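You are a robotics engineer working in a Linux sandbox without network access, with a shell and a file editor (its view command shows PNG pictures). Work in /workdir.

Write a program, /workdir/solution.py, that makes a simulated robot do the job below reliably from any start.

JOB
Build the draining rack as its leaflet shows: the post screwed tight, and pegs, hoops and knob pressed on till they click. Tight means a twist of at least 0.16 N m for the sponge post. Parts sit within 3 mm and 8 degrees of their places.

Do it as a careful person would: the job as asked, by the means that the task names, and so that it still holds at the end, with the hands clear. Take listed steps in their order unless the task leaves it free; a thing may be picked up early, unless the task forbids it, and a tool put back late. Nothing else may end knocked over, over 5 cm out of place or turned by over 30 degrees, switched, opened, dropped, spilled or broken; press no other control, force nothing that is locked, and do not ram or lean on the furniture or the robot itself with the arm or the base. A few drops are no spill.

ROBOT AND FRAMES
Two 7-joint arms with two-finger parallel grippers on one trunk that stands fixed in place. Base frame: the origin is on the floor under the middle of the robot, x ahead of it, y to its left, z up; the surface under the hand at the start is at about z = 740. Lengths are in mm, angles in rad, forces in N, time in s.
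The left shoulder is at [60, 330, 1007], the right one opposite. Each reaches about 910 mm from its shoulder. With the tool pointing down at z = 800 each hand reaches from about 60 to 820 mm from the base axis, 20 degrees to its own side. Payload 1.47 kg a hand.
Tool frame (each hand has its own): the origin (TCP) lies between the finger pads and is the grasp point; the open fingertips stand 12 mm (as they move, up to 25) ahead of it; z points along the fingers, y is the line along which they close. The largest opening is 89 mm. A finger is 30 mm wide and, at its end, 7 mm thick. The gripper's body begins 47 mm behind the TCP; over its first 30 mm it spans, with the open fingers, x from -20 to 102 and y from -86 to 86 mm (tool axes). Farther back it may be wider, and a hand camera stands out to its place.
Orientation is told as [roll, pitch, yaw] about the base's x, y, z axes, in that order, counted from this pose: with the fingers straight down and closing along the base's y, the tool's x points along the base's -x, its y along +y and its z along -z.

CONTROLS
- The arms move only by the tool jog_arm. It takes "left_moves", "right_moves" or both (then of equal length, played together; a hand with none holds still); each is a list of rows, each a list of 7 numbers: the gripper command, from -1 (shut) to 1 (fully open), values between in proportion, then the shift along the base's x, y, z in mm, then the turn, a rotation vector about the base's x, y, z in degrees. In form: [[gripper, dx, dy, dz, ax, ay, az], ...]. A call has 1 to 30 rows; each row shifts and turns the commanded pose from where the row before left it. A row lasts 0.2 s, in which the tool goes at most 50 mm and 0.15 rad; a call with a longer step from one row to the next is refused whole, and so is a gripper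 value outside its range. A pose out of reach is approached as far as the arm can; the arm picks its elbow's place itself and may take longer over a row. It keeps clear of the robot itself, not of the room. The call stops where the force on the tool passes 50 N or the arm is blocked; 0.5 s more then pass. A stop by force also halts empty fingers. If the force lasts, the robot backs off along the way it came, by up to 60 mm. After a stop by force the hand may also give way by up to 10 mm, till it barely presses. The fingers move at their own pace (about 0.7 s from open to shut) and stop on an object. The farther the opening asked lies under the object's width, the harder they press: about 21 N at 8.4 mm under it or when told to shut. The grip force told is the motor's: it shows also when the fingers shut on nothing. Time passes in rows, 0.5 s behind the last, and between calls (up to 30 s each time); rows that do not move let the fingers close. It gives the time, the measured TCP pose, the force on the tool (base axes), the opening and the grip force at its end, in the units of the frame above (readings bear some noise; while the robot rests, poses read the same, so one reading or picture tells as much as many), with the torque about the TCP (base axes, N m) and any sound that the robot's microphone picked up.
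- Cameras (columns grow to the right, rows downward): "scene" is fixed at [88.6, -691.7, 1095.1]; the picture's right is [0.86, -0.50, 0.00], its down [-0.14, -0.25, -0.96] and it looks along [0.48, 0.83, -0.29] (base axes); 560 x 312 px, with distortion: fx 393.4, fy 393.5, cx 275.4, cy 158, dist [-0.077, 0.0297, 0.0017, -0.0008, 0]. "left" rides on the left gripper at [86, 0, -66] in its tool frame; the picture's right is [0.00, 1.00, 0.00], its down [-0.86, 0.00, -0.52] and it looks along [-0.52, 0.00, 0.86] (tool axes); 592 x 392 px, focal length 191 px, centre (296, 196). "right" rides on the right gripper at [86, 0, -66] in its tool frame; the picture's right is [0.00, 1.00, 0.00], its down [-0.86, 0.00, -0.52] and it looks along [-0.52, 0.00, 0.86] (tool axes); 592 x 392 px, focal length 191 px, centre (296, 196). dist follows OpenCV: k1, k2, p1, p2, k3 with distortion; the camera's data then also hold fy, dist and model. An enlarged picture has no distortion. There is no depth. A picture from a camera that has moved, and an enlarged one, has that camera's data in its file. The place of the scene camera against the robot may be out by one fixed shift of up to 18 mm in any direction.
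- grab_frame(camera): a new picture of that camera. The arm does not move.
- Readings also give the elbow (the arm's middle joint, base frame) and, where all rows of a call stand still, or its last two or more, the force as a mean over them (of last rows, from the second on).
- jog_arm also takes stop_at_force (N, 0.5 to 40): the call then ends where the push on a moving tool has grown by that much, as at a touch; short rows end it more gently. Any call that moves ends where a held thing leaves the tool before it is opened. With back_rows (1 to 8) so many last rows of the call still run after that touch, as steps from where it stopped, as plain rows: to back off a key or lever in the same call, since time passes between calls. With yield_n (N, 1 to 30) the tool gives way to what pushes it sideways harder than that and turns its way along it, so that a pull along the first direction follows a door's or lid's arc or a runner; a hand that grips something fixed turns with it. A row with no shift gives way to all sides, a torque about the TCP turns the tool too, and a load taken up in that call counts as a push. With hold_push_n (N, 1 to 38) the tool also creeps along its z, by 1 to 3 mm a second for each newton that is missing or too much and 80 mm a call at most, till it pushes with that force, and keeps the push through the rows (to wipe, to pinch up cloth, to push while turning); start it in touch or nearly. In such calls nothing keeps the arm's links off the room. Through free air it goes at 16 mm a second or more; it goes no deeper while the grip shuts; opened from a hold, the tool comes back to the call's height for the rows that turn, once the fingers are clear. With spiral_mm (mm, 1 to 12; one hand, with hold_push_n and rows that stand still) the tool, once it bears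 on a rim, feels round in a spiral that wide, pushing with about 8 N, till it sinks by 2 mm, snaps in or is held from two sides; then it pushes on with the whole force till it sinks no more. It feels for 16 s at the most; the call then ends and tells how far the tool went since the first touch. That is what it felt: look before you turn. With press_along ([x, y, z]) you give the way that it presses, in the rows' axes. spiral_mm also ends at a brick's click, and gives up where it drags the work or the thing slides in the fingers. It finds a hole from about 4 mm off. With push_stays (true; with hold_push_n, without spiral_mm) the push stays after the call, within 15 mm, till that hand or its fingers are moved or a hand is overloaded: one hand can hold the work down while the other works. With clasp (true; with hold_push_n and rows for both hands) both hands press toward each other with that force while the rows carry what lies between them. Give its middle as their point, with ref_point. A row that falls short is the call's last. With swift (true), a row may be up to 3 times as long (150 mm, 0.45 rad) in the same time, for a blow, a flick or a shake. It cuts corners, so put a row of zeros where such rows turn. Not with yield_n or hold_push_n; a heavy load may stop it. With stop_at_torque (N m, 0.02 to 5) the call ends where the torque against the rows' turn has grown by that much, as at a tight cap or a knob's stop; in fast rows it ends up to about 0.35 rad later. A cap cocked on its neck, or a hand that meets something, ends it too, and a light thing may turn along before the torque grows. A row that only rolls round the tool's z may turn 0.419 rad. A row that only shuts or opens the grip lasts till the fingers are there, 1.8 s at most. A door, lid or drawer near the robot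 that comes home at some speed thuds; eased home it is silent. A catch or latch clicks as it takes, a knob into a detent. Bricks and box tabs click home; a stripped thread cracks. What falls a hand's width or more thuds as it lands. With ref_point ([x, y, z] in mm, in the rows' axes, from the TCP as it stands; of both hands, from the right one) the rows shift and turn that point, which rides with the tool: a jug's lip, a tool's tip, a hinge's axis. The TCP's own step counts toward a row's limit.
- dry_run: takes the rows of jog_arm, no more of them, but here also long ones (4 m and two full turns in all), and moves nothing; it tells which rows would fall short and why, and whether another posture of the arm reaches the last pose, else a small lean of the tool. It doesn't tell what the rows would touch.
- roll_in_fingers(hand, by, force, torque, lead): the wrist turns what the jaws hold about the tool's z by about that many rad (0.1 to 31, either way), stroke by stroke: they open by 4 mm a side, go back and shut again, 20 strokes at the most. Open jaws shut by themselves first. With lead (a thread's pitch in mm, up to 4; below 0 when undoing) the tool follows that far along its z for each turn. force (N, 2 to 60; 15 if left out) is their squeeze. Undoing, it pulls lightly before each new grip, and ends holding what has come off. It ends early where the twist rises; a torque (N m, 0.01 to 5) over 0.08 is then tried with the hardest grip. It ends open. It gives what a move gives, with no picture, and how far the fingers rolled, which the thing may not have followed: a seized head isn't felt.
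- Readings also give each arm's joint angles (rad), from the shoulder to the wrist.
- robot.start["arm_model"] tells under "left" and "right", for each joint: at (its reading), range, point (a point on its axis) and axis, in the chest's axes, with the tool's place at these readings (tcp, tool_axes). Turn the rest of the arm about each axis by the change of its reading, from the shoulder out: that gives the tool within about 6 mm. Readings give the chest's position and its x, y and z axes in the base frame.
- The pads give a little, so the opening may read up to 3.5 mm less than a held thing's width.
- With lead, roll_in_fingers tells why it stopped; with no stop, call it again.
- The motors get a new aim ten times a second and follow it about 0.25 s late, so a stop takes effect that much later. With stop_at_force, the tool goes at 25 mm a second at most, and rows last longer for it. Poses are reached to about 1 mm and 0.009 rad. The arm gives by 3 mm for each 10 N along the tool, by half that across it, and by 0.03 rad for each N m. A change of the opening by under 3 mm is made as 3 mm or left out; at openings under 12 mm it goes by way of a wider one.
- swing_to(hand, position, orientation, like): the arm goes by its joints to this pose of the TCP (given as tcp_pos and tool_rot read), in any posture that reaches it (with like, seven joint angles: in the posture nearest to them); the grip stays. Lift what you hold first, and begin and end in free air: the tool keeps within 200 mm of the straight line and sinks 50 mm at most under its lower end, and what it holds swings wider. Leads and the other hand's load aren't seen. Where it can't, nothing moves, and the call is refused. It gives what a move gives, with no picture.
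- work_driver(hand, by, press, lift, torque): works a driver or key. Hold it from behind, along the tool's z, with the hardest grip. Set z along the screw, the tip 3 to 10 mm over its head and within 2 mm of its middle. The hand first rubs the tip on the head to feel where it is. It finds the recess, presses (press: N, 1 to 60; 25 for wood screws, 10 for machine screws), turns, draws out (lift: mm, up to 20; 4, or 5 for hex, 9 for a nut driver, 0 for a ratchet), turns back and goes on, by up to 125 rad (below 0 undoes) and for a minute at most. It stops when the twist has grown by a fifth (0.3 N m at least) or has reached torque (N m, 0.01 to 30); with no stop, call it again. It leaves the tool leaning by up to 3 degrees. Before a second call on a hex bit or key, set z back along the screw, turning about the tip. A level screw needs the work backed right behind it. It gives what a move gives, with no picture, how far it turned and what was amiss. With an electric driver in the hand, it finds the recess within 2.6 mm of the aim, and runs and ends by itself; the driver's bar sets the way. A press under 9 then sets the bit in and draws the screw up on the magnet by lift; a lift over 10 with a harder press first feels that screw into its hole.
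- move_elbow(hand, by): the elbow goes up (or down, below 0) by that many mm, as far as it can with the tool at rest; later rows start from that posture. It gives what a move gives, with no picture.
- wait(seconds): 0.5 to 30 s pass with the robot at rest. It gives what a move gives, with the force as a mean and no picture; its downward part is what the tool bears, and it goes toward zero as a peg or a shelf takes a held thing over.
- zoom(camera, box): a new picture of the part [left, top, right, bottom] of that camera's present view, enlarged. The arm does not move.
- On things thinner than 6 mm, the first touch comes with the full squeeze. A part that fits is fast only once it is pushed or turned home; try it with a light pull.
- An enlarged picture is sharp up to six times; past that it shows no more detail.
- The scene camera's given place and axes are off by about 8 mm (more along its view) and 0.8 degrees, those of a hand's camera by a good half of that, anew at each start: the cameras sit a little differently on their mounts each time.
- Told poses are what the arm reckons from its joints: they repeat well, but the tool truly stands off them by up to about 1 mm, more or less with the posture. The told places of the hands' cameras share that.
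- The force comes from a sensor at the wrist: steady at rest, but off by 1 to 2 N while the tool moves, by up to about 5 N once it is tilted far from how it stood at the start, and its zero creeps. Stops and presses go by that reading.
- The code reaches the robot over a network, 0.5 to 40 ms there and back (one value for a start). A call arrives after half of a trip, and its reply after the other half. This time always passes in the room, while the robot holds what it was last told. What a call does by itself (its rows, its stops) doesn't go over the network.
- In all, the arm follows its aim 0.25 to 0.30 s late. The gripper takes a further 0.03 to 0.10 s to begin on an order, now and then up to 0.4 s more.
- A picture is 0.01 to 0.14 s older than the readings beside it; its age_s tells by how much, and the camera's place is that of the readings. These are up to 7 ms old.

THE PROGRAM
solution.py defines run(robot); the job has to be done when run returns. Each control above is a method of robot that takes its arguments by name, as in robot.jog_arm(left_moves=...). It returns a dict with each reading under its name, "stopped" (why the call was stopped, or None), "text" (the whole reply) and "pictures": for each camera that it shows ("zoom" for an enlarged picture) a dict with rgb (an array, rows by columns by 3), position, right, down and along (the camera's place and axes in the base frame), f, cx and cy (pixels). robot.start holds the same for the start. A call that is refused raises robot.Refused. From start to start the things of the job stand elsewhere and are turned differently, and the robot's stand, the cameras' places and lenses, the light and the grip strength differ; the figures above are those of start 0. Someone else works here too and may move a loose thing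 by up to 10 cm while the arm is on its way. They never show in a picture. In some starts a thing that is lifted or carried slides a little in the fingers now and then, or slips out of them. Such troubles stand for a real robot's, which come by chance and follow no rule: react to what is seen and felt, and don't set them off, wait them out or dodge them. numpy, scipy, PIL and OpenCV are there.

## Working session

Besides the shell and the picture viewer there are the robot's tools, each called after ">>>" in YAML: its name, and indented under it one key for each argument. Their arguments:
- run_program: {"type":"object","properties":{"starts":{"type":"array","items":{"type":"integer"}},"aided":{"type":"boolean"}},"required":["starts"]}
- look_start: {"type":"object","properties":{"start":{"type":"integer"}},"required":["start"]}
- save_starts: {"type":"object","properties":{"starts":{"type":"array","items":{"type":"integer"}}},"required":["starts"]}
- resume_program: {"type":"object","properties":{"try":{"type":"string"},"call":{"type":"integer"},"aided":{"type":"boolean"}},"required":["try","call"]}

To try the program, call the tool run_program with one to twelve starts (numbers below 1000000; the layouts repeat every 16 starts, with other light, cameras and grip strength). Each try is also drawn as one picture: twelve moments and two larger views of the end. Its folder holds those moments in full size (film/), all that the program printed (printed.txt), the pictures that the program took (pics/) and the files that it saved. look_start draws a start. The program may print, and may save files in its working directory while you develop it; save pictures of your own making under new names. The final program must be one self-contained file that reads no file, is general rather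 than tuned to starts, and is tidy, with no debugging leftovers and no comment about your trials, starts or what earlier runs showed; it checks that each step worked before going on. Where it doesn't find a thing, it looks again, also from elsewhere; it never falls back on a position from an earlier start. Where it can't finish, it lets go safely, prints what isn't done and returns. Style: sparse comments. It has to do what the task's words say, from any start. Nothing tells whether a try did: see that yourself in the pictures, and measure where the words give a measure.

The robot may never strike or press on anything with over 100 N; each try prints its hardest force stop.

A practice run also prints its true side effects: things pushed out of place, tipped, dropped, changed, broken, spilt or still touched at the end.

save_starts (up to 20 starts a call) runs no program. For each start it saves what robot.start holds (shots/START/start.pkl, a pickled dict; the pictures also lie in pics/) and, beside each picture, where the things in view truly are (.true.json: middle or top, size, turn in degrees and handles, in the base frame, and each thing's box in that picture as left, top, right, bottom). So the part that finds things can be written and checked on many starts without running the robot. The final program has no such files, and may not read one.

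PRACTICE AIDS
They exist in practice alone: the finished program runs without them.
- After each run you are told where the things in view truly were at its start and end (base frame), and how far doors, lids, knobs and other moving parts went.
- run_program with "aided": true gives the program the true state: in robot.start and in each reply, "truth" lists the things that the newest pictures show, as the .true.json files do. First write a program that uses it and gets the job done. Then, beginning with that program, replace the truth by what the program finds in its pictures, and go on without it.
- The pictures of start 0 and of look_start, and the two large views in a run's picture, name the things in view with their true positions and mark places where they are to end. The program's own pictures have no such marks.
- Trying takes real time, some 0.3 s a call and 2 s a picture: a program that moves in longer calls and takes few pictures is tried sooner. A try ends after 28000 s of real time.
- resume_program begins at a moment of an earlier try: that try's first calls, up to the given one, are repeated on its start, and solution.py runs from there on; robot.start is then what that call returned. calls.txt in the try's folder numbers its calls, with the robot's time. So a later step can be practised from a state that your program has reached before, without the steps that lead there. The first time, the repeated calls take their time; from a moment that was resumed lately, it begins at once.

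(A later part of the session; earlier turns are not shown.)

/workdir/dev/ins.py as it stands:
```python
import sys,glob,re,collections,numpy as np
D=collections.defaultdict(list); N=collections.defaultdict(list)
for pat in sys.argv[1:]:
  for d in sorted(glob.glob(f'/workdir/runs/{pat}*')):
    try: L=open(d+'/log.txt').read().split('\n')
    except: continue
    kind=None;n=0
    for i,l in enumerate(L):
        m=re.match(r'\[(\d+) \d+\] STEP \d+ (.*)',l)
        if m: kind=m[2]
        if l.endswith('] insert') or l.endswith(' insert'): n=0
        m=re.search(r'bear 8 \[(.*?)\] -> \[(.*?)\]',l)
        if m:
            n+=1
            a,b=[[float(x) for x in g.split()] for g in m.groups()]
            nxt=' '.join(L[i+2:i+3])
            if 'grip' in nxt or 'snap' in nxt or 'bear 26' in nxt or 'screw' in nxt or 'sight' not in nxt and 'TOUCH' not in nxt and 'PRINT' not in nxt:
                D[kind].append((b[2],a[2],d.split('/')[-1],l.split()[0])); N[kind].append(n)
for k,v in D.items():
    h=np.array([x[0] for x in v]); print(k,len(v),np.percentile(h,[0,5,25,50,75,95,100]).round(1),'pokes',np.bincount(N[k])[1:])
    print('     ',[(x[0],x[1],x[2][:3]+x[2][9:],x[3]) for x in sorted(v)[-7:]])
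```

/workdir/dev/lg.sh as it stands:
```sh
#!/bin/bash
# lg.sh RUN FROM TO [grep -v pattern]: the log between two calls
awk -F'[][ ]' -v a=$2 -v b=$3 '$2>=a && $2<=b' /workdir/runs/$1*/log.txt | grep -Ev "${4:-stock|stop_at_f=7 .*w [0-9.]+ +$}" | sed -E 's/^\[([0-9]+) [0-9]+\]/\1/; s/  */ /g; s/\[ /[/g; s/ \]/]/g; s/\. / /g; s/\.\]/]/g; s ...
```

>>> run_program:
  starts: [84,85,86,87,88,89,90,91,96,97,98,99]

```text
start 84: the program ran to its end; ended at 1157 s after 1178 calls; force stops 0; side effects: none; picture: runs/039_start84/film.png
truly, at the start (base frame, mm): draining rack base middle [663.0, 52.0, 752.0], turned -91.0 degrees; peg tip middle [476.0, 333.0, 750.0], turned -84.0 degrees; peg tip middle [490.0, 295.0, 750.0], turned -85.0 degrees; peg tip middle [537.0, 182.0, 750.0], turned -70.0 degrees; peg tip middle [540.0, 126.0, 750.0], turned 163.0 degrees; cutlery beaker middle [587.0, -174.0, 780.0], turned -17.0 degrees; cutlery divider middle [824.0, -227.0, 788.0], turned 155.0 degrees; sponge dish middle [477.0, 35.0, 747.0], turned -127.0 degrees; brush hanger middle [500.0, -116.0, 747.0], turned 91.0 degrees; plate hoop middle [725.0, 369.0, 779.0], turned -94.0 degrees; plate hoop middle [703.0, 327.0, 779.0], turned -91.0 degrees; plate hoop middle [587.0, 229.0, 779.0], turned -84.0 degrees; plate hoop middle [709.0, 262.0, 779.0], turned -89.0 degrees; cup peg middle [565.0, 318.0, 750.0], turned -19.0 degrees; cup peg middle [548.0, 397.0, 750.0], turned 140.0 degrees; cup peg middle [453.0, 164.0, 750.0], turned -98.0 degrees
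truly, at the end (base frame, mm): draining rack base middle [642.0, 38.0, 752.0], turned -97.0 degrees; peg tip middle [695.0, 9.0, 833.0], turned -31.0 degrees; peg tip middle [701.0, 55.0, 833.0], turned -32.0 degrees; peg tip middle [707.0, 100.0, 833.0], turned -135.0 degrees; peg tip middle [712.0, 146.0, 833.0], turned 170.0 degrees; cutlery beaker middle [593.0, -53.0, 792.0], turned -20.0 degrees; cutlery divider middle [594.0, -52.0, 804.0], turned 174.0 degrees; sponge dish middle [680.0, -63.0, 810.0], turned -119.0 degrees; brush hanger middle [679.0, -63.0, 851.0], turned 142.0 degrees; plate hoop middle [622.0, 89.0, 791.0], turned -97.0 degrees; plate hoop middle [630.0, 156.0, 791.0], turned -97.0 degrees; plate hoop middle [618.0, 55.0, 791.0], turned -97.0 degrees; plate hoop middle [626.0, 122.0, 791.0], turned -97.0 degrees; cup peg middle [707.0, 100.0, 793.0], turned -161.0 degrees; cup peg middle [695.0, 9.0, 793.0], turned -168.0 degrees; cup peg middle [712.0, 146.0, 793.0], turned -160.0 degrees
[1176] The rack is built.
wall 2215 sim 1157

start 85: the program ran to its end; ended at 845 s after 861 calls; force stops 0; side effects: none; picture: runs/039_start85/film.png
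truly, at the start (base frame, mm): draining rack base middle [577.0, -150.0, 752.0], turned -90.0 degrees; peg tip middle [786.0, 126.0, 750.0], turned 107.0 degrees; peg tip middle [564.0, 158.0, 750.0], turned -16.0 degrees; peg tip middle [488.0, -393.0, 750.0], turned -6.0 degrees; peg tip middle [484.0, 50.0, 750.0], turned 179.0 degrees; cutlery beaker middle [748.0, -450.0, 780.0], turned -60.0 degrees; cutlery divider middle [409.0, -407.0, 788.0], turned 89.0 degrees; sponge dish middle [593.0, -383.0, 747.0], turned 60.0 degrees; brush hanger middle [369.0, -269.0, 747.0], turned 82.0 degrees; plate hoop middle [605.0, 203.0, 779.0], turned -88.0 degrees; plate hoop middle [646.0, 144.0, 779.0], turned -75.0 degrees; plate hoop middle [626.0, 87.0, 779.0], turned -78.0 degrees; plate hoop middle [621.0, 21.0, 779.0], turned -92.0 degrees; cup peg middle [389.0, 25.0, 750.0], turned -117.0 degrees; cup peg middle [408.0, 148.0, 750.0], turned -166.0 degrees; cup peg middle [412.0, -182.0, 750.0], turned -174.0 degrees
truly, at the end (base frame, mm): draining rack base middle [576.0, -151.0, 752.0], turned -90.0 degrees; peg tip middle [633.0, -128.0, 833.0], turned 75.0 degrees; peg tip middle [633.0, -173.0, 833.0], turned -32.0 degrees; peg tip middle [634.0, -81.0, 833.0], turned -22.0 degrees; peg tip middle [635.0, -35.0, 833.0], turned 164.0 degrees; cutlery beaker middle [539.0, -246.0, 792.0], turned -135.0 degrees; cutlery divider middle [539.0, -245.0, 804.0], turned 180.0 degrees; sponge dish middle [625.0, -247.0, 810.0], turned -136.0 degrees; brush hanger middle [626.0, -247.0, 851.0], turned 30.0 degrees; plate hoop middle [551.0, -103.0, 791.0], turned -90.0 degrees; plate hoop middle [551.0, -35.0, 791.0], turned -90.0 degrees; plate hoop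 middle [551.0, -69.0, 791.0], turned -90.0 degrees; plate hoop middle [551.0, -137.0, 791.0], turned -90.0 degrees; cup peg middle [634.0, -35.0, 793.0], turned -139.0 degrees; cup peg middle [633.0, -81.0, 793.0], turned -139.0 degrees; cup peg middle [633.0, -127.0, 793.0], turned -161.0 degrees
[859] The rack is built.
wall 1507 sim 844

start 86: the program ran to its end; ended at 972 s after 975 calls; force stops 0; side effects: none; picture: runs/039_start86/film.png
truly, at the start (base frame, mm): draining rack base middle [634.0, -36.0, 752.0], turned -89.0 degrees; peg tip middle [489.0, -112.0, 750.0], turned -97.0 degrees; peg tip middle [413.0, -70.0, 750.0], turned 79.0 degrees; peg tip middle [470.0, 245.0, 750.0], turned -149.0 degrees; peg tip middle [389.0, 162.0, 750.0], turned -105.0 degrees; cutlery beaker middle [636.0, -311.0, 780.0], turned -178.0 degrees; cutlery divider middle [418.0, -274.0, 788.0], turned 167.0 degrees; sponge dish middle [767.0, -302.0, 747.0], turned 26.0 degrees; brush hanger middle [497.0, -30.0, 747.0], turned 14.0 degrees; plate hoop middle [764.0, 252.0, 779.0], turned -108.0 degrees; plate hoop middle [625.0, 261.0, 779.0], turned -120.0 degrees; plate hoop middle [666.0, 184.0, 779.0], turned -86.0 degrees; plate hoop middle [640.0, 143.0, 779.0], turned -84.0 degrees; cup peg middle [517.0, 347.0, 750.0], turned 66.0 degrees; cup peg middle [474.0, 167.0, 750.0], turned -139.0 degrees; cup peg middle [469.0, 60.0, 750.0], turned 150.0 degrees
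truly, at the end (base frame, mm): draining rack base middle [634.0, -36.0, 752.0], turned -89.0 degrees; peg tip middle [688.0, 80.0, 833.0], turned -52.0 degrees; peg tip middle [688.0, 34.0, 833.0], turned 51.0 degrees; peg tip middle [690.0, -12.0, 833.0], turned -179.0 degrees; peg tip middle [691.0, -57.0, 833.0], turned -164.0 degrees; cutlery beaker middle [598.0, -133.0, 792.0], turned -102.0 degrees; cutlery divider middle [598.0, -133.0, 804.0], turned -179.0 degrees; sponge dish middle [685.0, -132.0, 810.0], turned 27.0 degrees; brush hanger middle [685.0, -131.0, 851.0], turned 31.0 degrees; plate hoop middle [607.0, -23.0, 791.0], turned -89.0 degrees; plate hoop middle [607.0, 11.0, 791.0], turned -89.0 degrees; plate hoop middle [606.0, 45.0, 791.0], turned -89.0 degrees; plate hoop middle [605.0, 79.0, 791.0], turned -89.0 degrees; cup peg middle [690.0, -57.0, 793.0], turned -173.0 degrees; cup peg middle [688.0, 81.0, 793.0], turned -92.0 degrees; cup peg middle [689.0, -12.0, 793.0], turned -176.0 degrees
[973] The rack is built.
wall 1755 sim 972

start 87: the program ran to its end; ended at 920 s after 929 calls; force stops 0; side effects: none; picture: runs/039_start87/film.png
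truly, at the start (base frame, mm): draining rack base middle [727.0, -100.0, 752.0], turned -90.0 degrees; peg tip middle [477.0, 59.0, 750.0], turned -177.0 degrees; peg tip middle [538.0, -144.0, 750.0], turned 0.0 degrees; peg tip middle [499.0, -238.0, 750.0], turned 108.0 degrees; peg tip middle [662.0, 88.0, 750.0], turned 152.0 degrees; cutlery beaker middle [709.0, -405.0, 780.0], turned 32.0 degrees; cutlery divider middle [805.0, -390.0, 788.0], turned 133.0 degrees; sponge dish middle [581.0, -276.0, 747.0], turned -56.0 degrees; brush hanger middle [497.0, 6.0, 747.0], turned 7.0 degrees; plate hoop middle [723.0, 244.0, 779.0], turned -56.0 degrees; plate hoop middle [763.0, 182.0, 779.0], turned -89.0 degrees; plate hoop middle [716.0, 133.0, 779.0], turned -90.0 degrees; plate hoop middle [758.0, 75.0, 779.0], turned -97.0 degrees; cup peg middle [538.0, 85.0, 750.0], turned 165.0 degrees; cup peg middle [609.0, 168.0, 750.0], turned -22.0 degrees; cup peg middle [514.0, 313.0, 750.0], turned -169.0 degrees
truly, at the end (base frame, mm): draining rack base middle [694.0, -114.0, 752.0], turned -100.0 degrees; peg tip middle [753.0, -101.0, 833.0], turned -171.0 degrees; peg tip middle [770.0, -11.0, 833.0], turned -11.0 degrees; peg tip middle [761.0, -56.0, 833.0], turned 69.0 degrees; peg tip middle [745.0, -146.0, 833.0], turned 100.0 degrees; cutlery beaker middle [641.0, -202.0, 792.0], turned 38.0 degrees; cutlery divider middle [641.0, -201.0, 804.0], turned 170.0 degrees; sponge dish middle [727.0, -218.0, 810.0], turned 9.0 degrees; brush hanger middle [727.0, -217.0, 851.0], turned 20.0 degrees; plate hoop middle [677.0, -63.0, 791.0], turned -100.0 degrees; plate hoop middle [689.0, 4.0, 791.0], turned -101.0 degrees; plate hoop middle [683.0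, -29.0, 791.0], turned -100.0 degrees; plate hoop middle [671.0, -96.0, 791.0], turned -100.0 degrees; cup peg middle [762.0, -56.0, 793.0], turned -164.0 degrees; cup peg middle [745.0, -146.0, 793.0], turned -178.0 degrees; cup peg middle [770.0, -10.0, 793.0], turned -171.0 degrees
[927] The rack is built.
wall 1762 sim 920

start 88: the program ran to its end; ended at 1059 s after 1006 calls; force stops 0; side effects: none; picture: runs/039_start88/film.png
truly, at the start (base frame, mm): draining rack base middle [655.0, -48.0, 752.0], turned 93.0 degrees; peg tip middle [544.0, 214.0, 750.0], turned -69.0 degrees; peg tip middle [573.0, 340.0, 750.0], turned 94.0 degrees; peg tip middle [434.0, -275.0, 750.0], turned 84.0 degrees; peg tip middle [470.0, 244.0, 750.0], turned -152.0 degrees; cutlery beaker middle [586.0, -255.0, 780.0], turned -112.0 degrees; cutlery divider middle [834.0, -347.0, 788.0], turned 78.0 degrees; sponge dish middle [487.0, -176.0, 747.0], turned -86.0 degrees; brush hanger middle [494.0, -31.0, 747.0], turned 104.0 degrees; plate hoop middle [781.0, 290.0, 779.0], turned -112.0 degrees; plate hoop middle [651.0, 269.0, 779.0], turned -63.0 degrees; plate hoop middle [594.0, 142.0, 779.0], turned -84.0 degrees; plate hoop middle [706.0, 179.0, 779.0], turned -99.0 degrees; cup peg middle [483.0, 166.0, 750.0], turned 150.0 degrees; cup peg middle [822.0, 209.0, 750.0], turned 12.0 degrees; cup peg middle [480.0, 59.0, 750.0], turned -126.0 degrees
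truly, at the end (base frame, mm): draining rack base middle [655.0, -48.0, 752.0], turned 93.0 degrees; peg tip middle [601.0, -75.0, 833.0], turned -66.0 degrees; peg tip middle [599.0, -29.0, 833.0], turned 111.0 degrees; peg tip middle [606.0, -167.0, 833.0], turned 104.0 degrees; peg tip middle [604.0, -120.0, 833.0], turned -150.0 degrees; cutlery beaker middle [688.0, 49.0, 792.0], turned -125.0 degrees; cutlery divider middle [688.0, 49.0, 804.0], turned 93.0 degrees; sponge dish middle [601.0, 45.0, 810.0], turned -82.0 degrees; brush hanger middle [601.0, 45.0, 851.0], turned 63.0 degrees; plate hoop middle [687.0, -163.0, 791.0], turned -87.0 degrees; plate hoop middle [682.0, -61.0, 791.0], turned -87.0 degrees; plate hoop middle [686.0, -129.0, 791.0], turned -87.0 degrees; plate hoop middle [684.0, -95.0, 791.0], turned -87.0 degrees; cup peg middle [603.0, -121.0, 793.0], turned 157.0 degrees; cup peg middle [598.0, -29.0, 793.0], turned 157.0 degrees; cup peg middle [605.0, -167.0, 793.0], turned 135.0 degrees
[1004] The rack is built.
wall 1983 sim 1059

start 89: the program ran to its end; ended at 1958 s after 1706 calls; force stops 0; side effects: none; picture: runs/039_start89/film.png
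truly, at the start (base frame, mm): draining rack base middle [591.0, -95.0, 752.0], turned -88.0 degrees; peg tip middle [740.0, 175.0, 750.0], turned 18.0 degrees; peg tip middle [457.0, 27.0, 750.0], turned -116.0 degrees; peg tip middle [462.0, -177.0, 750.0], turned -170.0 degrees; peg tip middle [468.0, -25.0, 750.0], turned 146.0 degrees; cutlery beaker middle [451.0, -304.0, 780.0], turned 161.0 degrees; cutlery divider middle [386.0, -191.0, 788.0], turned -165.0 degrees; sponge dish middle [508.0, -416.0, 747.0], turned -30.0 degrees; brush hanger middle [357.0, -325.0, 747.0], turned 75.0 degrees; plate hoop middle [560.0, 260.0, 779.0], turned -76.0 degrees; plate hoop middle [610.0, 191.0, 779.0], turned -67.0 degrees; plate hoop middle [500.0, 117.0, 779.0], turned -95.0 degrees; plate hoop middle [631.0, 114.0, 779.0], turned -111.0 degrees; cup peg middle [385.0, 343.0, 750.0], turned -178.0 degrees; cup peg middle [343.0, 126.0, 750.0], turned -135.0 degrees; cup peg middle [364.0, 41.0, 750.0], turned -150.0 degrees
truly, at the end (base frame, mm): draining rack base middle [591.0, -95.0, 752.0], turned -88.0 degrees; peg tip middle [648.0, -116.0, 833.0], turned 108.0 degrees; peg tip middle [644.0, 23.0, 833.0], turned -129.0 degrees; peg tip middle [646.0, -70.0, 833.0], turned -124.0 degrees; peg tip middle [645.0, -24.0, 833.0], turned -153.0 degrees; cutlery beaker middle [451.0, -304.0, 780.0], turned 161.0 degrees; cutlery divider middle [386.0, -191.0, 788.0], turned -165.0 degrees; sponge dish middle [508.0, -416.0, 747.0], turned -30.0 degrees; brush hanger middle [357.0, -325.0, 747.0], turned 75.0 degrees; plate hoop middle [564.0, -48.0, 791.0], turned -88.0 degrees; plate hoop middle [562.0, 20.0, 791.0], turned -89.0 degrees; plate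 hoop middle [565.0, -82.0, 791.0], turned -88.0 degrees; plate hoop middle [563.0, -14.0, 791.0], turned 92.0 degrees; cup peg middle [644.0, 23.0, 793.0], turned -107.0 degrees; cup peg middle [648.0, -115.0, 793.0], turned -174.0 degrees; cup peg middle [646.0, -69.0, 793.0], turned 84.0 degrees
[1702] Stopped: the sponge post could not be fitted. Not done: sponge post, sponge dish, brush hanger, knob, cutlery beaker, cutlery 
wall 3100 sim 1958

start 90: the program ran to its end; ended at 980 s after 994 calls; force stops 0; side effects: none; picture: runs/039_start90/film.png
truly, at the start (base frame, mm): draining rack base middle [677.0, 50.0, 752.0], turned -90.0 degrees; peg tip middle [614.0, 335.0, 750.0], turned -92.0 degrees; peg tip middle [495.0, 179.0, 750.0], turned -105.0 degrees; peg tip middle [485.0, 320.0, 750.0], turned -54.0 degrees; peg tip middle [509.0, -93.0, 750.0], turned -46.0 degrees; cutlery beaker middle [718.0, -244.0, 780.0], turned -140.0 degrees; cutlery divider middle [814.0, -228.0, 788.0], turned -78.0 degrees; sponge dish middle [476.0, 18.0, 747.0], turned 75.0 degrees; brush hanger middle [731.0, -145.0, 747.0], turned -98.0 degrees; plate hoop middle [740.0, 388.0, 779.0], turned -95.0 degrees; plate hoop middle [790.0, 328.0, 779.0], turned -101.0 degrees; plate hoop middle [662.0, 282.0, 779.0], turned -95.0 degrees; plate hoop middle [607.0, 228.0, 779.0], turned -78.0 degrees; cup peg middle [519.0, 422.0, 750.0], turned -169.0 degrees; cup peg middle [499.0, 244.0, 750.0], turned -147.0 degrees; cup peg middle [508.0, 128.0, 750.0], turned -132.0 degrees
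truly, at the end (base frame, mm): draining rack base middle [645.0, 28.0, 752.0], turned -98.0 degrees; peg tip middle [698.0, -1.0, 833.0], turned -72.0 degrees; peg tip middle [717.0, 135.0, 833.0], turned -112.0 degrees; peg tip middle [704.0, 44.0, 833.0], turned -107.0 degrees; peg tip middle [710.0, 90.0, 833.0], turned -46.0 degrees; cutlery beaker middle [595.0, -61.0, 792.0], turned -133.0 degrees; cutlery divider middle [595.0, -61.0, 804.0], turned -98.0 degrees; sponge dish middle [682.0, -73.0, 810.0], turned 127.0 degrees; brush hanger middle [682.0, -73.0, 851.0], turned 142.0 degrees; plate hoop middle [622.0, 46.0, 791.0], turned -98.0 degrees; plate hoop middle [626.0, 79.0, 791.0], turned -97.0 degrees; plate hoop middle [635.0, 147.0, 791.0], turned -98.0 degrees; plate hoop middle [631.0, 113.0, 791.0], turned -98.0 degrees; cup peg middle [711.0, 90.0, 793.0], turned -131.0 degrees; cup peg middle [698.0, -1.0, 793.0], turned -137.0 degrees; cup peg middle [717.0, 136.0, 793.0], turned 175.0 degrees
[992] The rack is built.
wall 1764 sim 980

start 91: the program ran to its end; ended at 964 s after 966 calls; force stops 0; side effects: none; picture: runs/039_start91/film.png
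truly, at the start (base frame, mm): draining rack base middle [677.0, 0.0, 752.0], turned -90.0 degrees; peg tip middle [452.0, 96.0, 750.0], turned -174.0 degrees; peg tip middle [519.0, 374.0, 750.0], turned 16.0 degrees; peg tip middle [451.0, -129.0, 750.0], turned 162.0 degrees; peg tip middle [520.0, 304.0, 750.0], turned 93.0 degrees; cutlery beaker middle [722.0, -204.0, 780.0], turned -166.0 degrees; cutlery divider middle [520.0, -303.0, 788.0], turned 50.0 degrees; sponge dish middle [592.0, -198.0, 747.0], turned -75.0 degrees; brush hanger middle [475.0, -221.0, 747.0], turned 22.0 degrees; plate hoop middle [709.0, 347.0, 779.0], turned -98.0 degrees; plate hoop middle [625.0, 286.0, 779.0], turned -85.0 degrees; plate hoop middle [796.0, 246.0, 779.0], turned -70.0 degrees; plate hoop middle [670.0, 226.0, 779.0], turned -91.0 degrees; cup peg middle [547.0, 212.0, 750.0], turned -172.0 degrees; cup peg middle [513.0, -50.0, 750.0], turned -76.0 degrees; cup peg middle [511.0, 109.0, 750.0], turned -145.0 degrees
truly, at the end (base frame, mm): draining rack base middle [659.0, -11.0, 752.0], turned -95.0 degrees; peg tip middle [713.0, -38.0, 833.0], turned -137.0 degrees; peg tip middle [721.0, 53.0, 833.0], turned -1.0 degrees; peg tip middle [725.0, 98.0, 833.0], turned 109.0 degrees; peg tip middle [717.0, 7.0, 833.0], turned 92.0 degrees; cutlery beaker middle [614.0, -104.0, 792.0], turned 173.0 degrees; cutlery divider middle [613.0, -104.0, 804.0], turned 85.0 degrees; sponge dish middle [701.0, -111.0, 810.0], turned -120.0 degrees; brush hanger middle [701.0, -112.0, 851.0], turned 85.0 degrees; plate hoop middle [637.0, 39.0, 791.0], turned -95.0 degrees; plate hoop middle [640.0, 72.0, 791.0], turned -95.0 degrees; plate hoop middle [634.0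, 5.0, 791.0], turned -95.0 degrees; plate hoop middle [643.0, 106.0, 791.0], turned -95.0 degrees; cup peg middle [721.0, 53.0, 793.0], turned -170.0 degrees; cup peg middle [713.0, -38.0, 793.0], turned -114.0 degrees; cup peg middle [717.0, 7.0, 793.0], turned -158.0 degrees
[964] The rack is built.
wall 1789 sim 964

start 96: the program ran to its end; ended at 862 s after 887 calls; force stops 0; side effects: none; picture: runs/039_start96/film.png
truly, at the start (base frame, mm): draining rack base middle [637.0, 6.0, 752.0], turned -92.0 degrees; peg tip middle [421.0, 197.0, 750.0], turned 54.0 degrees; peg tip middle [519.0, 69.0, 750.0], turned -105.0 degrees; peg tip middle [498.0, 203.0, 750.0], turned -26.0 degrees; peg tip middle [523.0, 363.0, 750.0], turned -176.0 degrees; cutlery beaker middle [660.0, -231.0, 780.0], turned -94.0 degrees; cutlery divider middle [514.0, -248.0, 788.0], turned -19.0 degrees; sponge dish middle [572.0, -330.0, 747.0], turned 80.0 degrees; brush hanger middle [501.0, -29.0, 747.0], turned -171.0 degrees; plate hoop middle [552.0, 277.0, 779.0], turned -119.0 degrees; plate hoop middle [675.0, 321.0, 779.0], turned -112.0 degrees; plate hoop middle [674.0, 258.0, 779.0], turned -106.0 degrees; plate hoop middle [632.0, 200.0, 779.0], turned -84.0 degrees; cup peg middle [833.0, 269.0, 750.0], turned 43.0 degrees; cup peg middle [427.0, 68.0, 750.0], turned -108.0 degrees; cup peg middle [412.0, 286.0, 750.0], turned -177.0 degrees
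truly, at the end (base frame, mm): draining rack base middle [637.0, 6.0, 752.0], turned -92.0 degrees; peg tip middle [696.0, 74.0, 833.0], turned 50.0 degrees; peg tip middle [694.0, 28.0, 833.0], turned -62.0 degrees; peg tip middle [699.0, 120.0, 833.0], turned -44.0 degrees; peg tip middle [692.0, -18.0, 833.0], turned 62.0 degrees; cutlery beaker middle [595.0, -88.0, 792.0], turned -111.0 degrees; cutlery divider middle [596.0, -88.0, 804.0], turned -2.0 degrees; sponge dish middle [682.0, -92.0, 810.0], turned 33.0 degrees; brush hanger middle [683.0, -92.0, 851.0], turned -153.0 degrees; plate hoop middle [615.0, 123.0, 791.0], turned -92.0 degrees; plate hoop middle [611.0, 21.0, 791.0], turned -92.0 degrees; plate hoop middle [613.0, 55.0, 791.0], turned -92.0 degrees; plate hoop middle [614.0, 89.0, 791.0], turned -92.0 degrees; cup peg middle [692.0, -18.0, 793.0], turned -83.0 degrees; cup peg middle [698.0, 120.0, 793.0], turned -155.0 degrees; cup peg middle [695.0, 74.0, 793.0], turned -91.0 degrees
[885] The rack is built.
wall 1569 sim 862

start 97: the program ran to its end; ended at 964 s after 964 calls; force stops 0; side effects: none; picture: runs/039_start97/film.png
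truly, at the start (base frame, mm): draining rack base middle [637.0, -20.0, 752.0], turned -91.0 degrees; peg tip middle [451.0, 313.0, 750.0], turned -16.0 degrees; peg tip middle [410.0, 347.0, 750.0], turned 73.0 degrees; peg tip middle [512.0, 212.0, 750.0], turned -100.0 degrees; peg tip middle [561.0, 153.0, 750.0], turned -41.0 degrees; cutlery beaker middle [505.0, -222.0, 780.0], turned 59.0 degrees; cutlery divider middle [734.0, -273.0, 788.0], turned 74.0 degrees; sponge dish middle [406.0, -268.0, 747.0], turned 86.0 degrees; brush hanger middle [440.0, 36.0, 747.0], turned 83.0 degrees; plate hoop middle [587.0, 361.0, 779.0], turned -104.0 degrees; plate hoop middle [662.0, 282.0, 779.0], turned -84.0 degrees; plate hoop middle [643.0, 232.0, 779.0], turned -91.0 degrees; plate hoop middle [674.0, 162.0, 779.0], turned -104.0 degrees; cup peg middle [768.0, 284.0, 750.0], turned -68.0 degrees; cup peg middle [463.0, 196.0, 750.0], turned -139.0 degrees; cup peg middle [381.0, 250.0, 750.0], turned -141.0 degrees
truly, at the end (base frame, mm): draining rack base middle [637.0, -20.0, 752.0], turned -91.0 degrees; peg tip middle [696.0, 48.0, 833.0], turned 15.0 degrees; peg tip middle [694.0, 2.0, 833.0], turned 147.0 degrees; peg tip middle [697.0, 94.0, 833.0], turned -161.0 degrees; peg tip middle [694.0, -43.0, 833.0], turned -162.0 degrees; cutlery beaker middle [598.0, -115.0, 792.0], turned 59.0 degrees; cutlery divider middle [599.0, -115.0, 804.0], turned 89.0 degrees; sponge dish middle [685.0, -117.0, 810.0], turned 86.0 degrees; brush hanger middle [685.0, -117.0, 851.0], turned 89.0 degrees; plate hoop middle [612.0, -6.0, 791.0], turned -91.0 degrees; plate hoop middle [612.0, 28.0, 791.0], turned -91.0 degrees; plate hoop middle [613.0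, 62.0, 791.0], turned -91.0 degrees; plate hoop middle [614.0, 96.0, 791.0], turned -91.0 degrees; cup peg middle [693.0, -43.0, 793.0], turned -177.0 degrees; cup peg middle [696.0, 95.0, 793.0], turned -154.0 degrees; cup peg middle [695.0, 48.0, 793.0], turned -179.0 degrees
[962] The rack is built.
wall 1741 sim 964

start 98: the program ran to its end; ended at 856 s after 849 calls; force stops 0; side effects: none; picture: runs/039_start98/film.png
truly, at the start (base frame, mm): draining rack base middle [687.0, -112.0, 752.0], turned -87.0 degrees; peg tip middle [548.0, 149.0, 750.0], turned -41.0 degrees; peg tip middle [645.0, 131.0, 750.0], turned 73.0 degrees; peg tip middle [484.0, 94.0, 750.0], turned 40.0 degrees; peg tip middle [591.0, 191.0, 750.0], turned 1.0 degrees; cutlery beaker middle [686.0, -332.0, 780.0], turned -86.0 degrees; cutlery divider middle [819.0, -404.0, 788.0], turned 55.0 degrees; sponge dish middle [560.0, -329.0, 747.0], turned 162.0 degrees; brush hanger middle [473.0, -316.0, 747.0], turned 72.0 degrees; plate hoop middle [785.0, 256.0, 779.0], turned -78.0 degrees; plate hoop middle [689.0, 191.0, 779.0], turned -82.0 degrees; plate hoop middle [735.0, 131.0, 779.0], turned -80.0 degrees; plate hoop middle [647.0, 64.0, 779.0], turned -84.0 degrees; cup peg middle [449.0, 264.0, 750.0], turned 178.0 degrees; cup peg middle [526.0, 5.0, 750.0], turned 176.0 degrees; cup peg middle [534.0, -141.0, 750.0], turned -100.0 degrees
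truly, at the end (base frame, mm): draining rack base middle [687.0, -112.0, 752.0], turned -87.0 degrees; peg tip middle [737.0, 6.0, 833.0], turned -37.0 degrees; peg tip middle [745.0, -131.0, 833.0], turned 90.0 degrees; peg tip middle [740.0, -40.0, 833.0], turned 42.0 degrees; peg tip middle [743.0, -85.0, 833.0], turned -12.0 degrees; cutlery beaker middle [654.0, -210.0, 792.0], turned -68.0 degrees; cutlery divider middle [655.0, -210.0, 804.0], turned 93.0 degrees; sponge dish middle [742.0, -206.0, 810.0], turned -105.0 degrees; brush hanger middle [742.0, -205.0, 851.0], turned 92.0 degrees; plate hoop middle [660.0, -99.0, 791.0], turned -87.0 degrees; plate hoop middle [657.0, -31.0, 791.0], turned -87.0 degrees; plate hoop middle [659.0, -65.0, 791.0], turned -87.0 degrees; plate hoop middle [655.0, 2.0, 791.0], turned -87.0 degrees; cup peg middle [740.0, -39.0, 793.0], turned -150.0 degrees; cup peg middle [737.0, 7.0, 793.0], turned -136.0 degrees; cup peg middle [742.0, -85.0, 793.0], turned -134.0 degrees
[847] The rack is built.
wall 1643 sim 856

start 99: the program ran to its end; ended at 911 s after 877 calls; force stops 0; side effects: none; picture: runs/039_start99/film.png
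truly, at the start (base frame, mm): draining rack base middle [639.0, -87.0, 752.0], turned -89.0 degrees; peg tip middle [531.0, 336.0, 750.0], turned -18.0 degrees; peg tip middle [466.0, -118.0, 750.0], turned 68.0 degrees; peg tip middle [501.0, 247.0, 750.0], turned 106.0 degrees; peg tip middle [501.0, -270.0, 750.0], turned -9.0 degrees; cutlery beaker middle [424.0, -238.0, 780.0], turned -23.0 degrees; cutlery divider middle [796.0, -395.0, 788.0], turned -55.0 degrees; sponge dish middle [391.0, -366.0, 747.0], turned -144.0 degrees; brush hanger middle [476.0, -50.0, 747.0], turned 45.0 degrees; plate hoop middle [692.0, 247.0, 779.0], turned -92.0 degrees; plate hoop middle [691.0, 194.0, 779.0], turned -86.0 degrees; plate hoop middle [598.0, 136.0, 779.0], turned -103.0 degrees; plate hoop middle [662.0, 83.0, 779.0], turned -92.0 degrees; cup peg middle [426.0, 98.0, 750.0], turned -76.0 degrees; cup peg middle [582.0, 210.0, 750.0], turned -87.0 degrees; cup peg middle [368.0, -16.0, 750.0], turned 99.0 degrees
truly, at the end (base frame, mm): draining rack base middle [640.0, -87.0, 752.0], turned -89.0 degrees; peg tip middle [697.0, -108.0, 833.0], turned 14.0 degrees; peg tip middle [695.0, 30.0, 833.0], turned -18.0 degrees; peg tip middle [695.0, -17.0, 833.0], turned 92.0 degrees; peg tip middle [697.0, -62.0, 833.0], turned -113.0 degrees; cutlery beaker middle [604.0, -184.0, 792.0], turned 53.0 degrees; cutlery divider middle [605.0, -184.0, 804.0], turned -89.0 degrees; sponge dish middle [692.0, -182.0, 810.0], turned -97.0 degrees; brush hanger middle [692.0, -182.0, 851.0], turned 31.0 degrees; plate hoop middle [613.0, -40.0, 791.0], turned -89.0 degrees; plate hoop middle [612.0, 28.0, 791.0], turned -89.0 degrees; plate hoop middle [613.0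, -6.0, 791.0], turned -89.0 degrees; plate hoop middle [614.0, -74.0, 791.0], turned -89.0 degrees; cup peg middle [695.0, -16.0, 793.0], turned -123.0 degrees; cup peg middle [696.0, -108.0, 793.0], turned -153.0 degrees; cup peg middle [694.0, 30.0, 793.0], turned -94.0 degrees
[875] The rack is built.
wall 1672 sim 911
```

```bash
cd /workdir; python3 dev/sm.py 039; python3 dev/ins.py 039 | grep -v "^  "
```

```text
039_start84 survey | 0@31 l65+. T3.2 | 1@77 l65+. T3.2 | 2@120 l65+. | 3@179 l75+ l110+> l65+. | 4@251 l15+.. | 5@298 l15+.. | 6@347 l15+. | 7@381 l15+. | 8@419 l0+. | 9@459 l0+. NOCLICK press_all press | 10@521 l0+ !slip F(696,332,39;10) l0+ !slip F(662,285,39;10) l0+. | 11@632 l0+. | 12@672 draw r45-> !slip survey F(621,-170,16;-1) C:beaker r0+> r75+> r0+. tighten | 13@960 r15+. | 14@1010 r15+. | 15@1044 r15+. | 16@1089 r0+. | 17@1124 r30+. | 4@1160 | 5@1164 | 6@1168 | 7@1172 !PRINT_The_rack_is_built.
039_start85 survey | 0@32 l65+. | 1@75 l65+. | 2@118 l65+. | 3@164 r135+> r65+ l65+. | 4@240 l15+. | 5@275 r0+. | 6@315 l30-. | 7@352 l45+. | 8@386 l0+. | 9@426 l0+. | 10@466 l0+. | 11@506 l0+. | 12@546 r65+> r0+. tighten | 13@663 r30+. | 14@697 r15- r15-. | 15@735 r0+. | 16@775 r15+. | 17@808 r15+. | 4@843 | 5@847 | 6@851 | 7@855 !PRINT_The_rack_is_built.
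039_start86 survey | 0@32 r45-. | 1@76 r65+. | 2@119 l65+. | 3@164 l135+> l65+. | 4@230 l15+. | 5@268 l15+. | 6@302 l15+. | 7@342 l30+. | 8@381 l0+. | 9@420 l0+. | 10@461 l0+. NOCLICK press_all press | 11@525 l30+. | 12@565 l65+s> survey F(381,-165,16;-1) r65+> r0+. tighten | 13@759 r15-. | 14@807 r0+ r0+. | 15@845 r0+. | 16@887 r0+. | 17@922 r0+. | 4@957 | 5@961 | 6@965 | 7@969 !PRINT_The_rack_is_built.
039_start87 survey | 0@31 l65+. | 1@74 l65+. | 2@118 l45-. | 3@164 l110+> l65+. | 4@230 l30+. | 5@269 l30+. | 6@304 r30+. | 7@341 r30+. | 8@383 l15+. | 9@431 l15+. | 10@472 l30+. | 11@514 l30+. | 12@556 draw r45-s> r0+ F(527,-88,56;10) r0+. tighten | 13@726 r15+. | 14@762 r15+ r15+. | 15@800 r15+. | 16@842 r0+. | 17@876 r30+. | 4@911 | 5@915 | 6@919 | 7@923 !PRINT_The_rack_is_built.
039_start88 survey | 0@32 r45-. | 1@73 l65+. | 2@119 r45-. | 3@163 C:hoop l15+> l135+> l65+. | 4@254 r0+. | 5@295 r15+. | 6@333 r30+.. | 7@380 l30+. | 8@420 r0+. | 9@463 r15+. | 10@504 l30+. | 11@550 l15+. | 12@591 r65+> r0+. tighten | 13@720 l15+. | 14@773 l0+ !slip F(504,6,7;-10) l126-> l30- E* unwind. | 15@871 l0+. | 16@911 r15+. | 17@948 r30+ r30+. | 4@988 | 5@992 | 6@996 | 7@1000 !PRINT_The_rack_is_built.
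039_start89 survey | 0@32 r75-> r65+. | 1@95 l135+> l65+. | 2@160 l125-> l110-> l45-. NOCLICK press_all T2.7 F(641,-73,53;9)/ !notsit@270 r0+. | 3@319 C:None room F(346,121,14;-1) C:None room F(346,120,14;-1) C:None lI l110->* r75+ l90+> l45-. | 4@527 l0+. | 5@561 l15+. | 6@599 l30+. | 7@633 l30-. | 8@674 l0+. | 9@718 l0+. | 10@764 l0+ !slip F(440,74,10;-1) l0+. | 11@840 l45-> l0+. | 12@900 r45->* !slip F(424,-110,16;-1) l125+> !slip survey F(423,-110,16;-1) l125+> !slip survey F(422,-109,16;-1) l125+> !noshut@1156 survey* !nowhere@1287 survey* !nowhere@1418 survey* !nowhere@1548 survey* F(431,-122,16;-1) l125+> !noshut@1702 !STOP@1702
039_start90 survey | 0@32 r65+. | 1@76 l45-. | 2@122 l45-. NOCLICK press_all F(752,78,23;3)/ !notsit@187 C:None rI r30+. | 3@257 r65+. | 4@300 l15+. | 5@341 l15+. | 6@375 l15+. | 7@410 l30+. | 8@445 l0+. | 9@484 l0+. | 10@525 l15+. | 11@569 l15+. | 12@609 draw r65+> !slip F(597,-201,16;-1) r65+> r0+. tighten | 13@781 r15+. | 14@817 r15+. | 15@859 r15+. | 16@905 r0+. | 17@939 r30+. | 4@974 | 5@978 | 6@984 | 7@988 !PRINT_The_rack_is_built.
039_start91 survey | 0@31 l65+. T2.4 | 1@75 l65+. T2.8 | 2@122 l65+. | 3@165 r45-. | 4@212 l30+.. | 5@262 l30+.. | 6@309 l30+.... | 7@390 l30+. | 8@428 l0+. | 9@468 l0+. | 10@508 l15+. | 11@548 l15+. | 12@589 draw r65+s> r0+. tighten C:beaker !utlery_beaker_was_in_the_way tighten | 13@758 r15+. | 14@794 r15+. | 15@829 r15+. | 16@875 r0+. | 17@912 r0+. | 4@948 | 5@952 | 6@956 | 7@960 !PRINT_The_rack_is_built.
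039_start96 survey | 0@31 l65+. T3.4 | 1@75 r45-. | 2@123 r45-. | 3@168 l55+s> r15+. | 4@237 r30+.. | 5@286 r30+. | 6@325 r15+. | 7@360 l15+. | 8@397 l0+. | 9@436 l0+. | 10@476 l0+. | 11@516 l0+. | 12@556 l45-> r0+. tighten | 13@671 r15+. | 14@722 r15+. | 15@756 r15+. | 16@801 r0+. | 17@834 r0+. | 4@869 | 5@873 | 6@877 | 7@881 !PRINT_The_rack_is_built.
039_start97 survey | 0@31 r65+. | 1@75 r65+. T2.8 | 2@121 l125+> l65+. | 3@189 l90+> l65+. T1.5 | 4@253 l15+. | 5@288 l15+.. | 6@341 l15+. | 7@376 l15+. | 8@411 l0+. | 9@451 l0+. | 10@496 l0+. | 11@537 l45+> l0+. | 12@597 r45-> r0+. tighten | 13@715 l45+. | 14@753 r0+ !noshut@767 F(494,7,7;10) r15+. | 15@829 r15+. | 16@874 r0+. | 17@911 r15+. | 4@946 | 5@950 | 6@954 | 7@958 !PRINT_The_rack_is_built.
039_start98 survey | 0@32 l65+. | 1@75 l65+. T1.7 | 2@119 r65+. | 3@165 l75+. | 4@210 l30+. | 5@245 l30+. | 6@280 r15+. | 7@317 r45+. | 8@351 r15+. | 9@392 l15+. | 10@435 l15+. | 11@476 l15+. | 12@518 l45-> r45-> r0+. tighten | 13@645 r15+. | 14@680 r15+ r15+. | 15@718 r15+. | 16@763 r0+. | 17@796 r30+. | 4@831 | 5@835 | 6@839 | 7@843 !PRINT_The_rack_is_built.
039_start99 survey | 0@32 r45-. | 1@76 r45-. | 2@123 r45-. | 3@166 l125+> l65+. | 4@231 l15+. | 5@270 l15+. | 6@310 r15+. | 7@347 l30+. | 8@383 l0+. | 9@422 l0+. | 10@462 l0+. | 11@507 l15+. | 12@548 r65+> r0+. tighten | 13@675 r15+. | 14@710 r0+ r0+. | 15@750 r0+. | 16@791 r0+. | 17@824 r15+. | 4@859 | 5@863 | 6@867 | 7@871 !PRINT_The_rack_is_built.
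cup peg 50 [-3.   4.7  5.5  6.3  7.1  7.9  9.8] pokes [50]
peg tip 48 [-1.4 -1.2 -0.6 -0.3  0.   0.9  1.8] pokes [40  7  0  1]
plate hoop 48 [0.8 1.2 1.7 2.  2.4 3.5 4.4] pokes [48]
sponge post 11 [4.2 4.2 4.6 5.4 6.2 6.4 6.5] pokes [11]
sponge dish 11 [-0.9 -0.8 -0.4 -0.1  0.   0.6  1.1] pokes [11]
brush hanger 11 [0.1 0.3 0.6 0.7 0.9 1.  1. ] pokes [11]
knob 11 [1.2 1.2 1.5 1.9 2.1 2.4 2.8] pokes [11]
cutlery beaker 11 [-0.3 -0.2  0.   0.5  0.8  1.   1.1] pokes [11]
cutlery divider 11 [-1.  -0.9 -0.8 -0.5 -0.2  0.   0. ] pokes [11]
```

```bash
cd /workdir; W=200 dev/lg.sh 039_start89 900 1300 | grep -v "^[0-9]* [0-9.:()-]* [0-9.:()-]* " | head -90
```

```text
900 sight_rack q 0.83 n 1769 [-0.2 -0.2 0.1 -0.1]
900 TILT q 0.86 [-0 -0 0] [-0.1 -0]
900 sits q 0.86 n 246 [-0.2 -0.3 0 -0.2 0.1]
900 STEP 12 sponge post
900 MOVE sponge post [605.6 -358.1 756.1] right lean 45- skew 0 cost 5.8 [422 0 740]
908 MOVE sponge post [598.3 -351.1 756.1] right lean 45- skew 0 cost 5.8 [422 -0 740]
918 grip 0 17.7 27.8 [603.6 -350.7 770.5] [0.5 -0.1 -0.4]
918 put_down
920 r 28 [495.1 -144.7 875.9] F [0.4 -0.4 -0.1] w 0.0 row 18: the held thing left the tool 
920 PRINT sponge post: the sponge post has slipped out of the fingers
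920 search
932 candidates [('1.28', [424.0, -110.0, 756.0], [-8.0, -6.0, -1.0], 0), ('1.05', [452.0, -92.0, 789.0], [-2.0, -2.0, 10.0], 1), ('1.00', [452.0, -91.0, 796.0], [0.0, 0.0, 10.0], 0), ('0.99', [448.0, 
944 candidates [('1.55', [424.0, -110.0, 756.0], [-8.0, -6.0, -1.0], 0), ('1.55', [424.0, -110.0, 756.0], [-8.0, -6.0, -1.0], 0), ('0.71', [453.0, -86.0, 796.0], [0.0, 0.0, 10.0], 0), ('0.59', [383.0,
944 PRINT found sponge post [424.2 -109.8 756.1] [-7.6 -6.4 -1.2] False False
947 SWING [0.1 -0.7 -0.6 2.4 -0.4 1.3 -0.3]
947 MOVE sponge post [424.2 -109.8 756.1] left lean 125+ skew 0 cost 10.5 [471.3 124 757.3]
957 grip 0 12.5 28.1 [405.9 -125.2 776.1] [0.3 -0.6 0.4]
957 put_down
959 l 25 [406 -124.5 834.3] F [0.4 -0.1 0] w 0.0 row 3: the held thing left the tool 
959 PRINT sponge post: the sponge post has slipped out of the fingers
961 search
973 candidates [('1.29', [424.0, -112.0, 756.0], [-8.0, -6.0, -1.0], 0), ('0.98', [436.0, -109.0, 756.0], [7.0, 7.0, -1.0], 0), ('0.19', [527.0, -201.0, 756.0], [5.0, 8.0, -1.0], 0), ('0.08', [421.0, 
985 candidates [('1.47', [424.0, -112.0, 756.0], [-8.0, -6.0, -1.0], 0), ('1.46', [424.0, -112.0, 756.0], [-8.0, -6.0, -1.0], 0), ('0.80', [455.0, -90.0, 796.0], [0.0, 0.0, 10.0], 0), ('0.70', [388.0,
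985 survey
988 SWING [0.1 -0.7 -0.6 2.4 -0.4 1.3 -0.3]
1020 SWING [0.1 -0.7 -0.6 2.4 -0.4 1.3 -0.3]
1020 candidates [('1.04', [421.0, -108.0, 756.0], [-8.0, -6.0, -1.0], 0), ('0.58', [137.0, -318.0, 769.0], [-8.0, 2.0, -5.0], 1), ('0.58', [549.0, -548.0, 796.0], [0.0, 0.0, 10.0], 0), ('0.54', [746.0
1032 candidates [('1.49', [423.0, -110.0, 756.0], [-8.0, -6.0, -1.0], 0), ('1.26', [428.0, -107.0, 756.0], [-8.0, -6.0, -1.0], 0), ('1.17', [422.0, -108.0, 756.0], [-8.0, -6.0, -1.0], 0), ('0.97', [42
1032 PRINT found sponge post [423.3 -110.4 756.1] [-7.7 -6.2 -1.2] False False
1032 MOVE sponge post [423.3 -110.4 756.1] left lean 125+ skew 0 cost 10.7 [487.3 85.3 757.3]
1044 grip 0 12.5 27.8 [404.4 -125.7 776.4] [0.7 -0.9 1.7]
1044 put_down
1046 l 30 [404.3 -125.1 834] F [0.7 -0.6 0.1] w 0.0 row 3: the held thing left the tool 
1046 PRINT sponge post: the sponge post has slipped out of the fingers
1048 search
1060 candidates [('1.26', [422.0, -110.0, 756.0], [-8.0, -6.0, -1.0], 0), ('1.21', [422.0, -110.0, 750.0], [-8.0, -6.0, -1.0], 1), ('0.91', [447.0, -90.0, 796.0], [0.0, 0.0, 10.0], 0), ('0.74', [394.0
1072 candidates [('1.48', [421.0, -111.0, 756.0], [-8.0, -6.0, -1.0], 0), ('1.48', [421.0, -111.0, 756.0], [-8.0, -6.0, -1.0], 0), ('1.31', [426.0, -107.0, 756.0], [-8.0, -6.0, -1.0], 0), ('1.11', [42
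1084 candidates [('1.43', [426.0, -107.0, 756.0], [-8.0, -6.0, -1.0], 0), ('0.83', [447.0, -89.0, 796.0], [0.0, 0.0, 10.0], 0), ('0.82', [453.0, -84.0, 796.0], [0.0, 0.0, 10.0], 0), ('0.58', [403.0, -
1096 candidates [('1.53', [421.0, -111.0, 756.0], [-8.0, -6.0, -1.0], 0), ('1.35', [423.0, -112.0, 762.0], [-8.0, -6.0, -1.0], 1), ('1.19', [428.0, -106.0, 756.0], [-8.0, -6.0, -1.0], 0), ('1.04', [41
1096 survey
1099 SWING [0.1 -0.7 -0.6 2.4 -0.4 1.3 -0.3]
1131 SWING [0.1 -0.7 -0.6 2.4 -0.4 1.3 -0.3]
1131 candidates [('1.06', [423.0, -108.0, 756.0], [-8.0, -6.0, -1.0], 0), ('0.59', [745.0, -15.0, 865.0], [-0.0, -10.0, -3.0], 1), ('0.58', [137.0, -346.0, 767.0], [-8.0, 4.0, -5.0], 1), ('0.57', [549
1143 candidates [('1.55', [422.0, -109.0, 756.0], [-8.0, -6.0, -1.0], 0), ('1.55', [422.0, -109.0, 756.0], [-8.0, -6.0, -1.0], 0), ('0.75', [448.0, -88.0, 796.0], [0.0, 0.0, 10.0], 0), ('0.60', [410.0
1143 PRINT found sponge post [422.3 -109.1 756.1] [-7.7 -6.3 -1.2] False False
1143 MOVE sponge post [422.3 -109.1 756.1] left lean 125+ skew 0 cost 10.7 [487.3 85.3 757.3]
1155 l 1 [403.6 -126.3 781.4] F [0.9 -0.5 0.3] w 0.0 row 1: the held thing left the tool 
1155 grip 0 0.0 20.5 [403.6 -126.3 781.4] [0.9 -0.5 0.3]
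1156 grip 27 26.8 0.0 [403.5 -126.3 781.2] [0.7 -0.6 -0.1]
1156 PRINT sponge post: the fingers did not shut on the sponge post
1158 search
1170 candidates [('1.31', [429.0, -122.0, 756.0], [-9.0, -5.0, -1.0], 0), ('1.30', [429.0, -122.0, 756.0], [-9.0, -5.0, -1.0], 0), ('1.26', [430.0, -124.0, 756.0], [-9.0, -5.0, -1.0], 0), ('1.15', [43
1182 candidates [('1.45', [430.0, -123.0, 756.0], [-9.0, -5.0, -1.0], 0), ('1.43', [429.0, -123.0, 756.0], [-9.0, -5.0, -1.0], 0), ('1.42', [431.0, -122.0, 756.0], [-9.0, -5.0, -1.0], 0), ('1.42', [42
1182 survey
1185 SWING [0.1 -0.7 -0.6 2.4 -0.4 1.3 -0.3]
1217 SWING [0.1 -0.7 -0.6 2.4 -0.4 1.3 -0.3]
1217 candidates [('1.11', [431.0, -122.0, 756.0], [-9.0, -5.0, -1.0], 0), ('1.10', [431.0, -122.0, 756.0], [-9.0, -5.0, -1.0], 0), ('0.57', [137.0, -321.0, 768.0], [-8.0, 1.0, -6.0], 1), ('0.56', [738
1229 candidates [('1.46', [431.0, -121.0, 756.0], [-9.0, -5.0, -1.0], 0), ('1.46', [431.0, -121.0, 756.0], [-9.0, -5.0, -1.0], 0), ('1.46', [431.0, -121.0, 756.0], [-9.0, -5.0, -1.0], 0)]
1229 survey
1263 SWING [0.1 -0.7 -0.6 2.4 -0.4 1.3 -0.3]
1263 candidates [('1.23', [431.0, -122.0, 756.0], [-9.0, -5.0, -1.0], 0), ('1.22', [431.0, -122.0, 756.0], [-9.0, -5.0, -1.0], 0), ('0.89', [429.0, -130.0, 756.0], [8.0, 5.0, -1.0], 0), ('0.88', [429.
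1275 candidates [('1.48', [431.0, -122.0, 756.0], [-9.0, -5.0, -1.0], 0), ('1.47', [431.0, -122.0, 756.0], [-9.0, -5.0, -1.0], 0), ('1.47', [431.0, -122.0, 756.0], [-9.0, -5.0, -1.0], 0)]
1287 candidates [('0.82', [689.0, -220.0, 763.0], [1.0, -10.0, -0.0], 1), ('0.76', [693.0, -253.0, 768.0], [0.0, 10.0, -1.0], 0), ('0.75', [692.0, -256.0, 768.0], [1.0, -10.0, -1.0], 0), ('0.74', [692
1287 PRINT sponge post: the sponge post is nowhere to be seen
1287 search
1299 candidates [('1.29', [430.0, -121.0, 756.0], [-9.0, -5.0, -1.0], 0), ('1.28', [430.0, -120.0, 756.0], [-9.0, -5.0, -1.0], 0), ('1.16', [431.0, -121.0, 747.0], [-9.0, -5.0, -0.0], 1), ('0.42', [42
```

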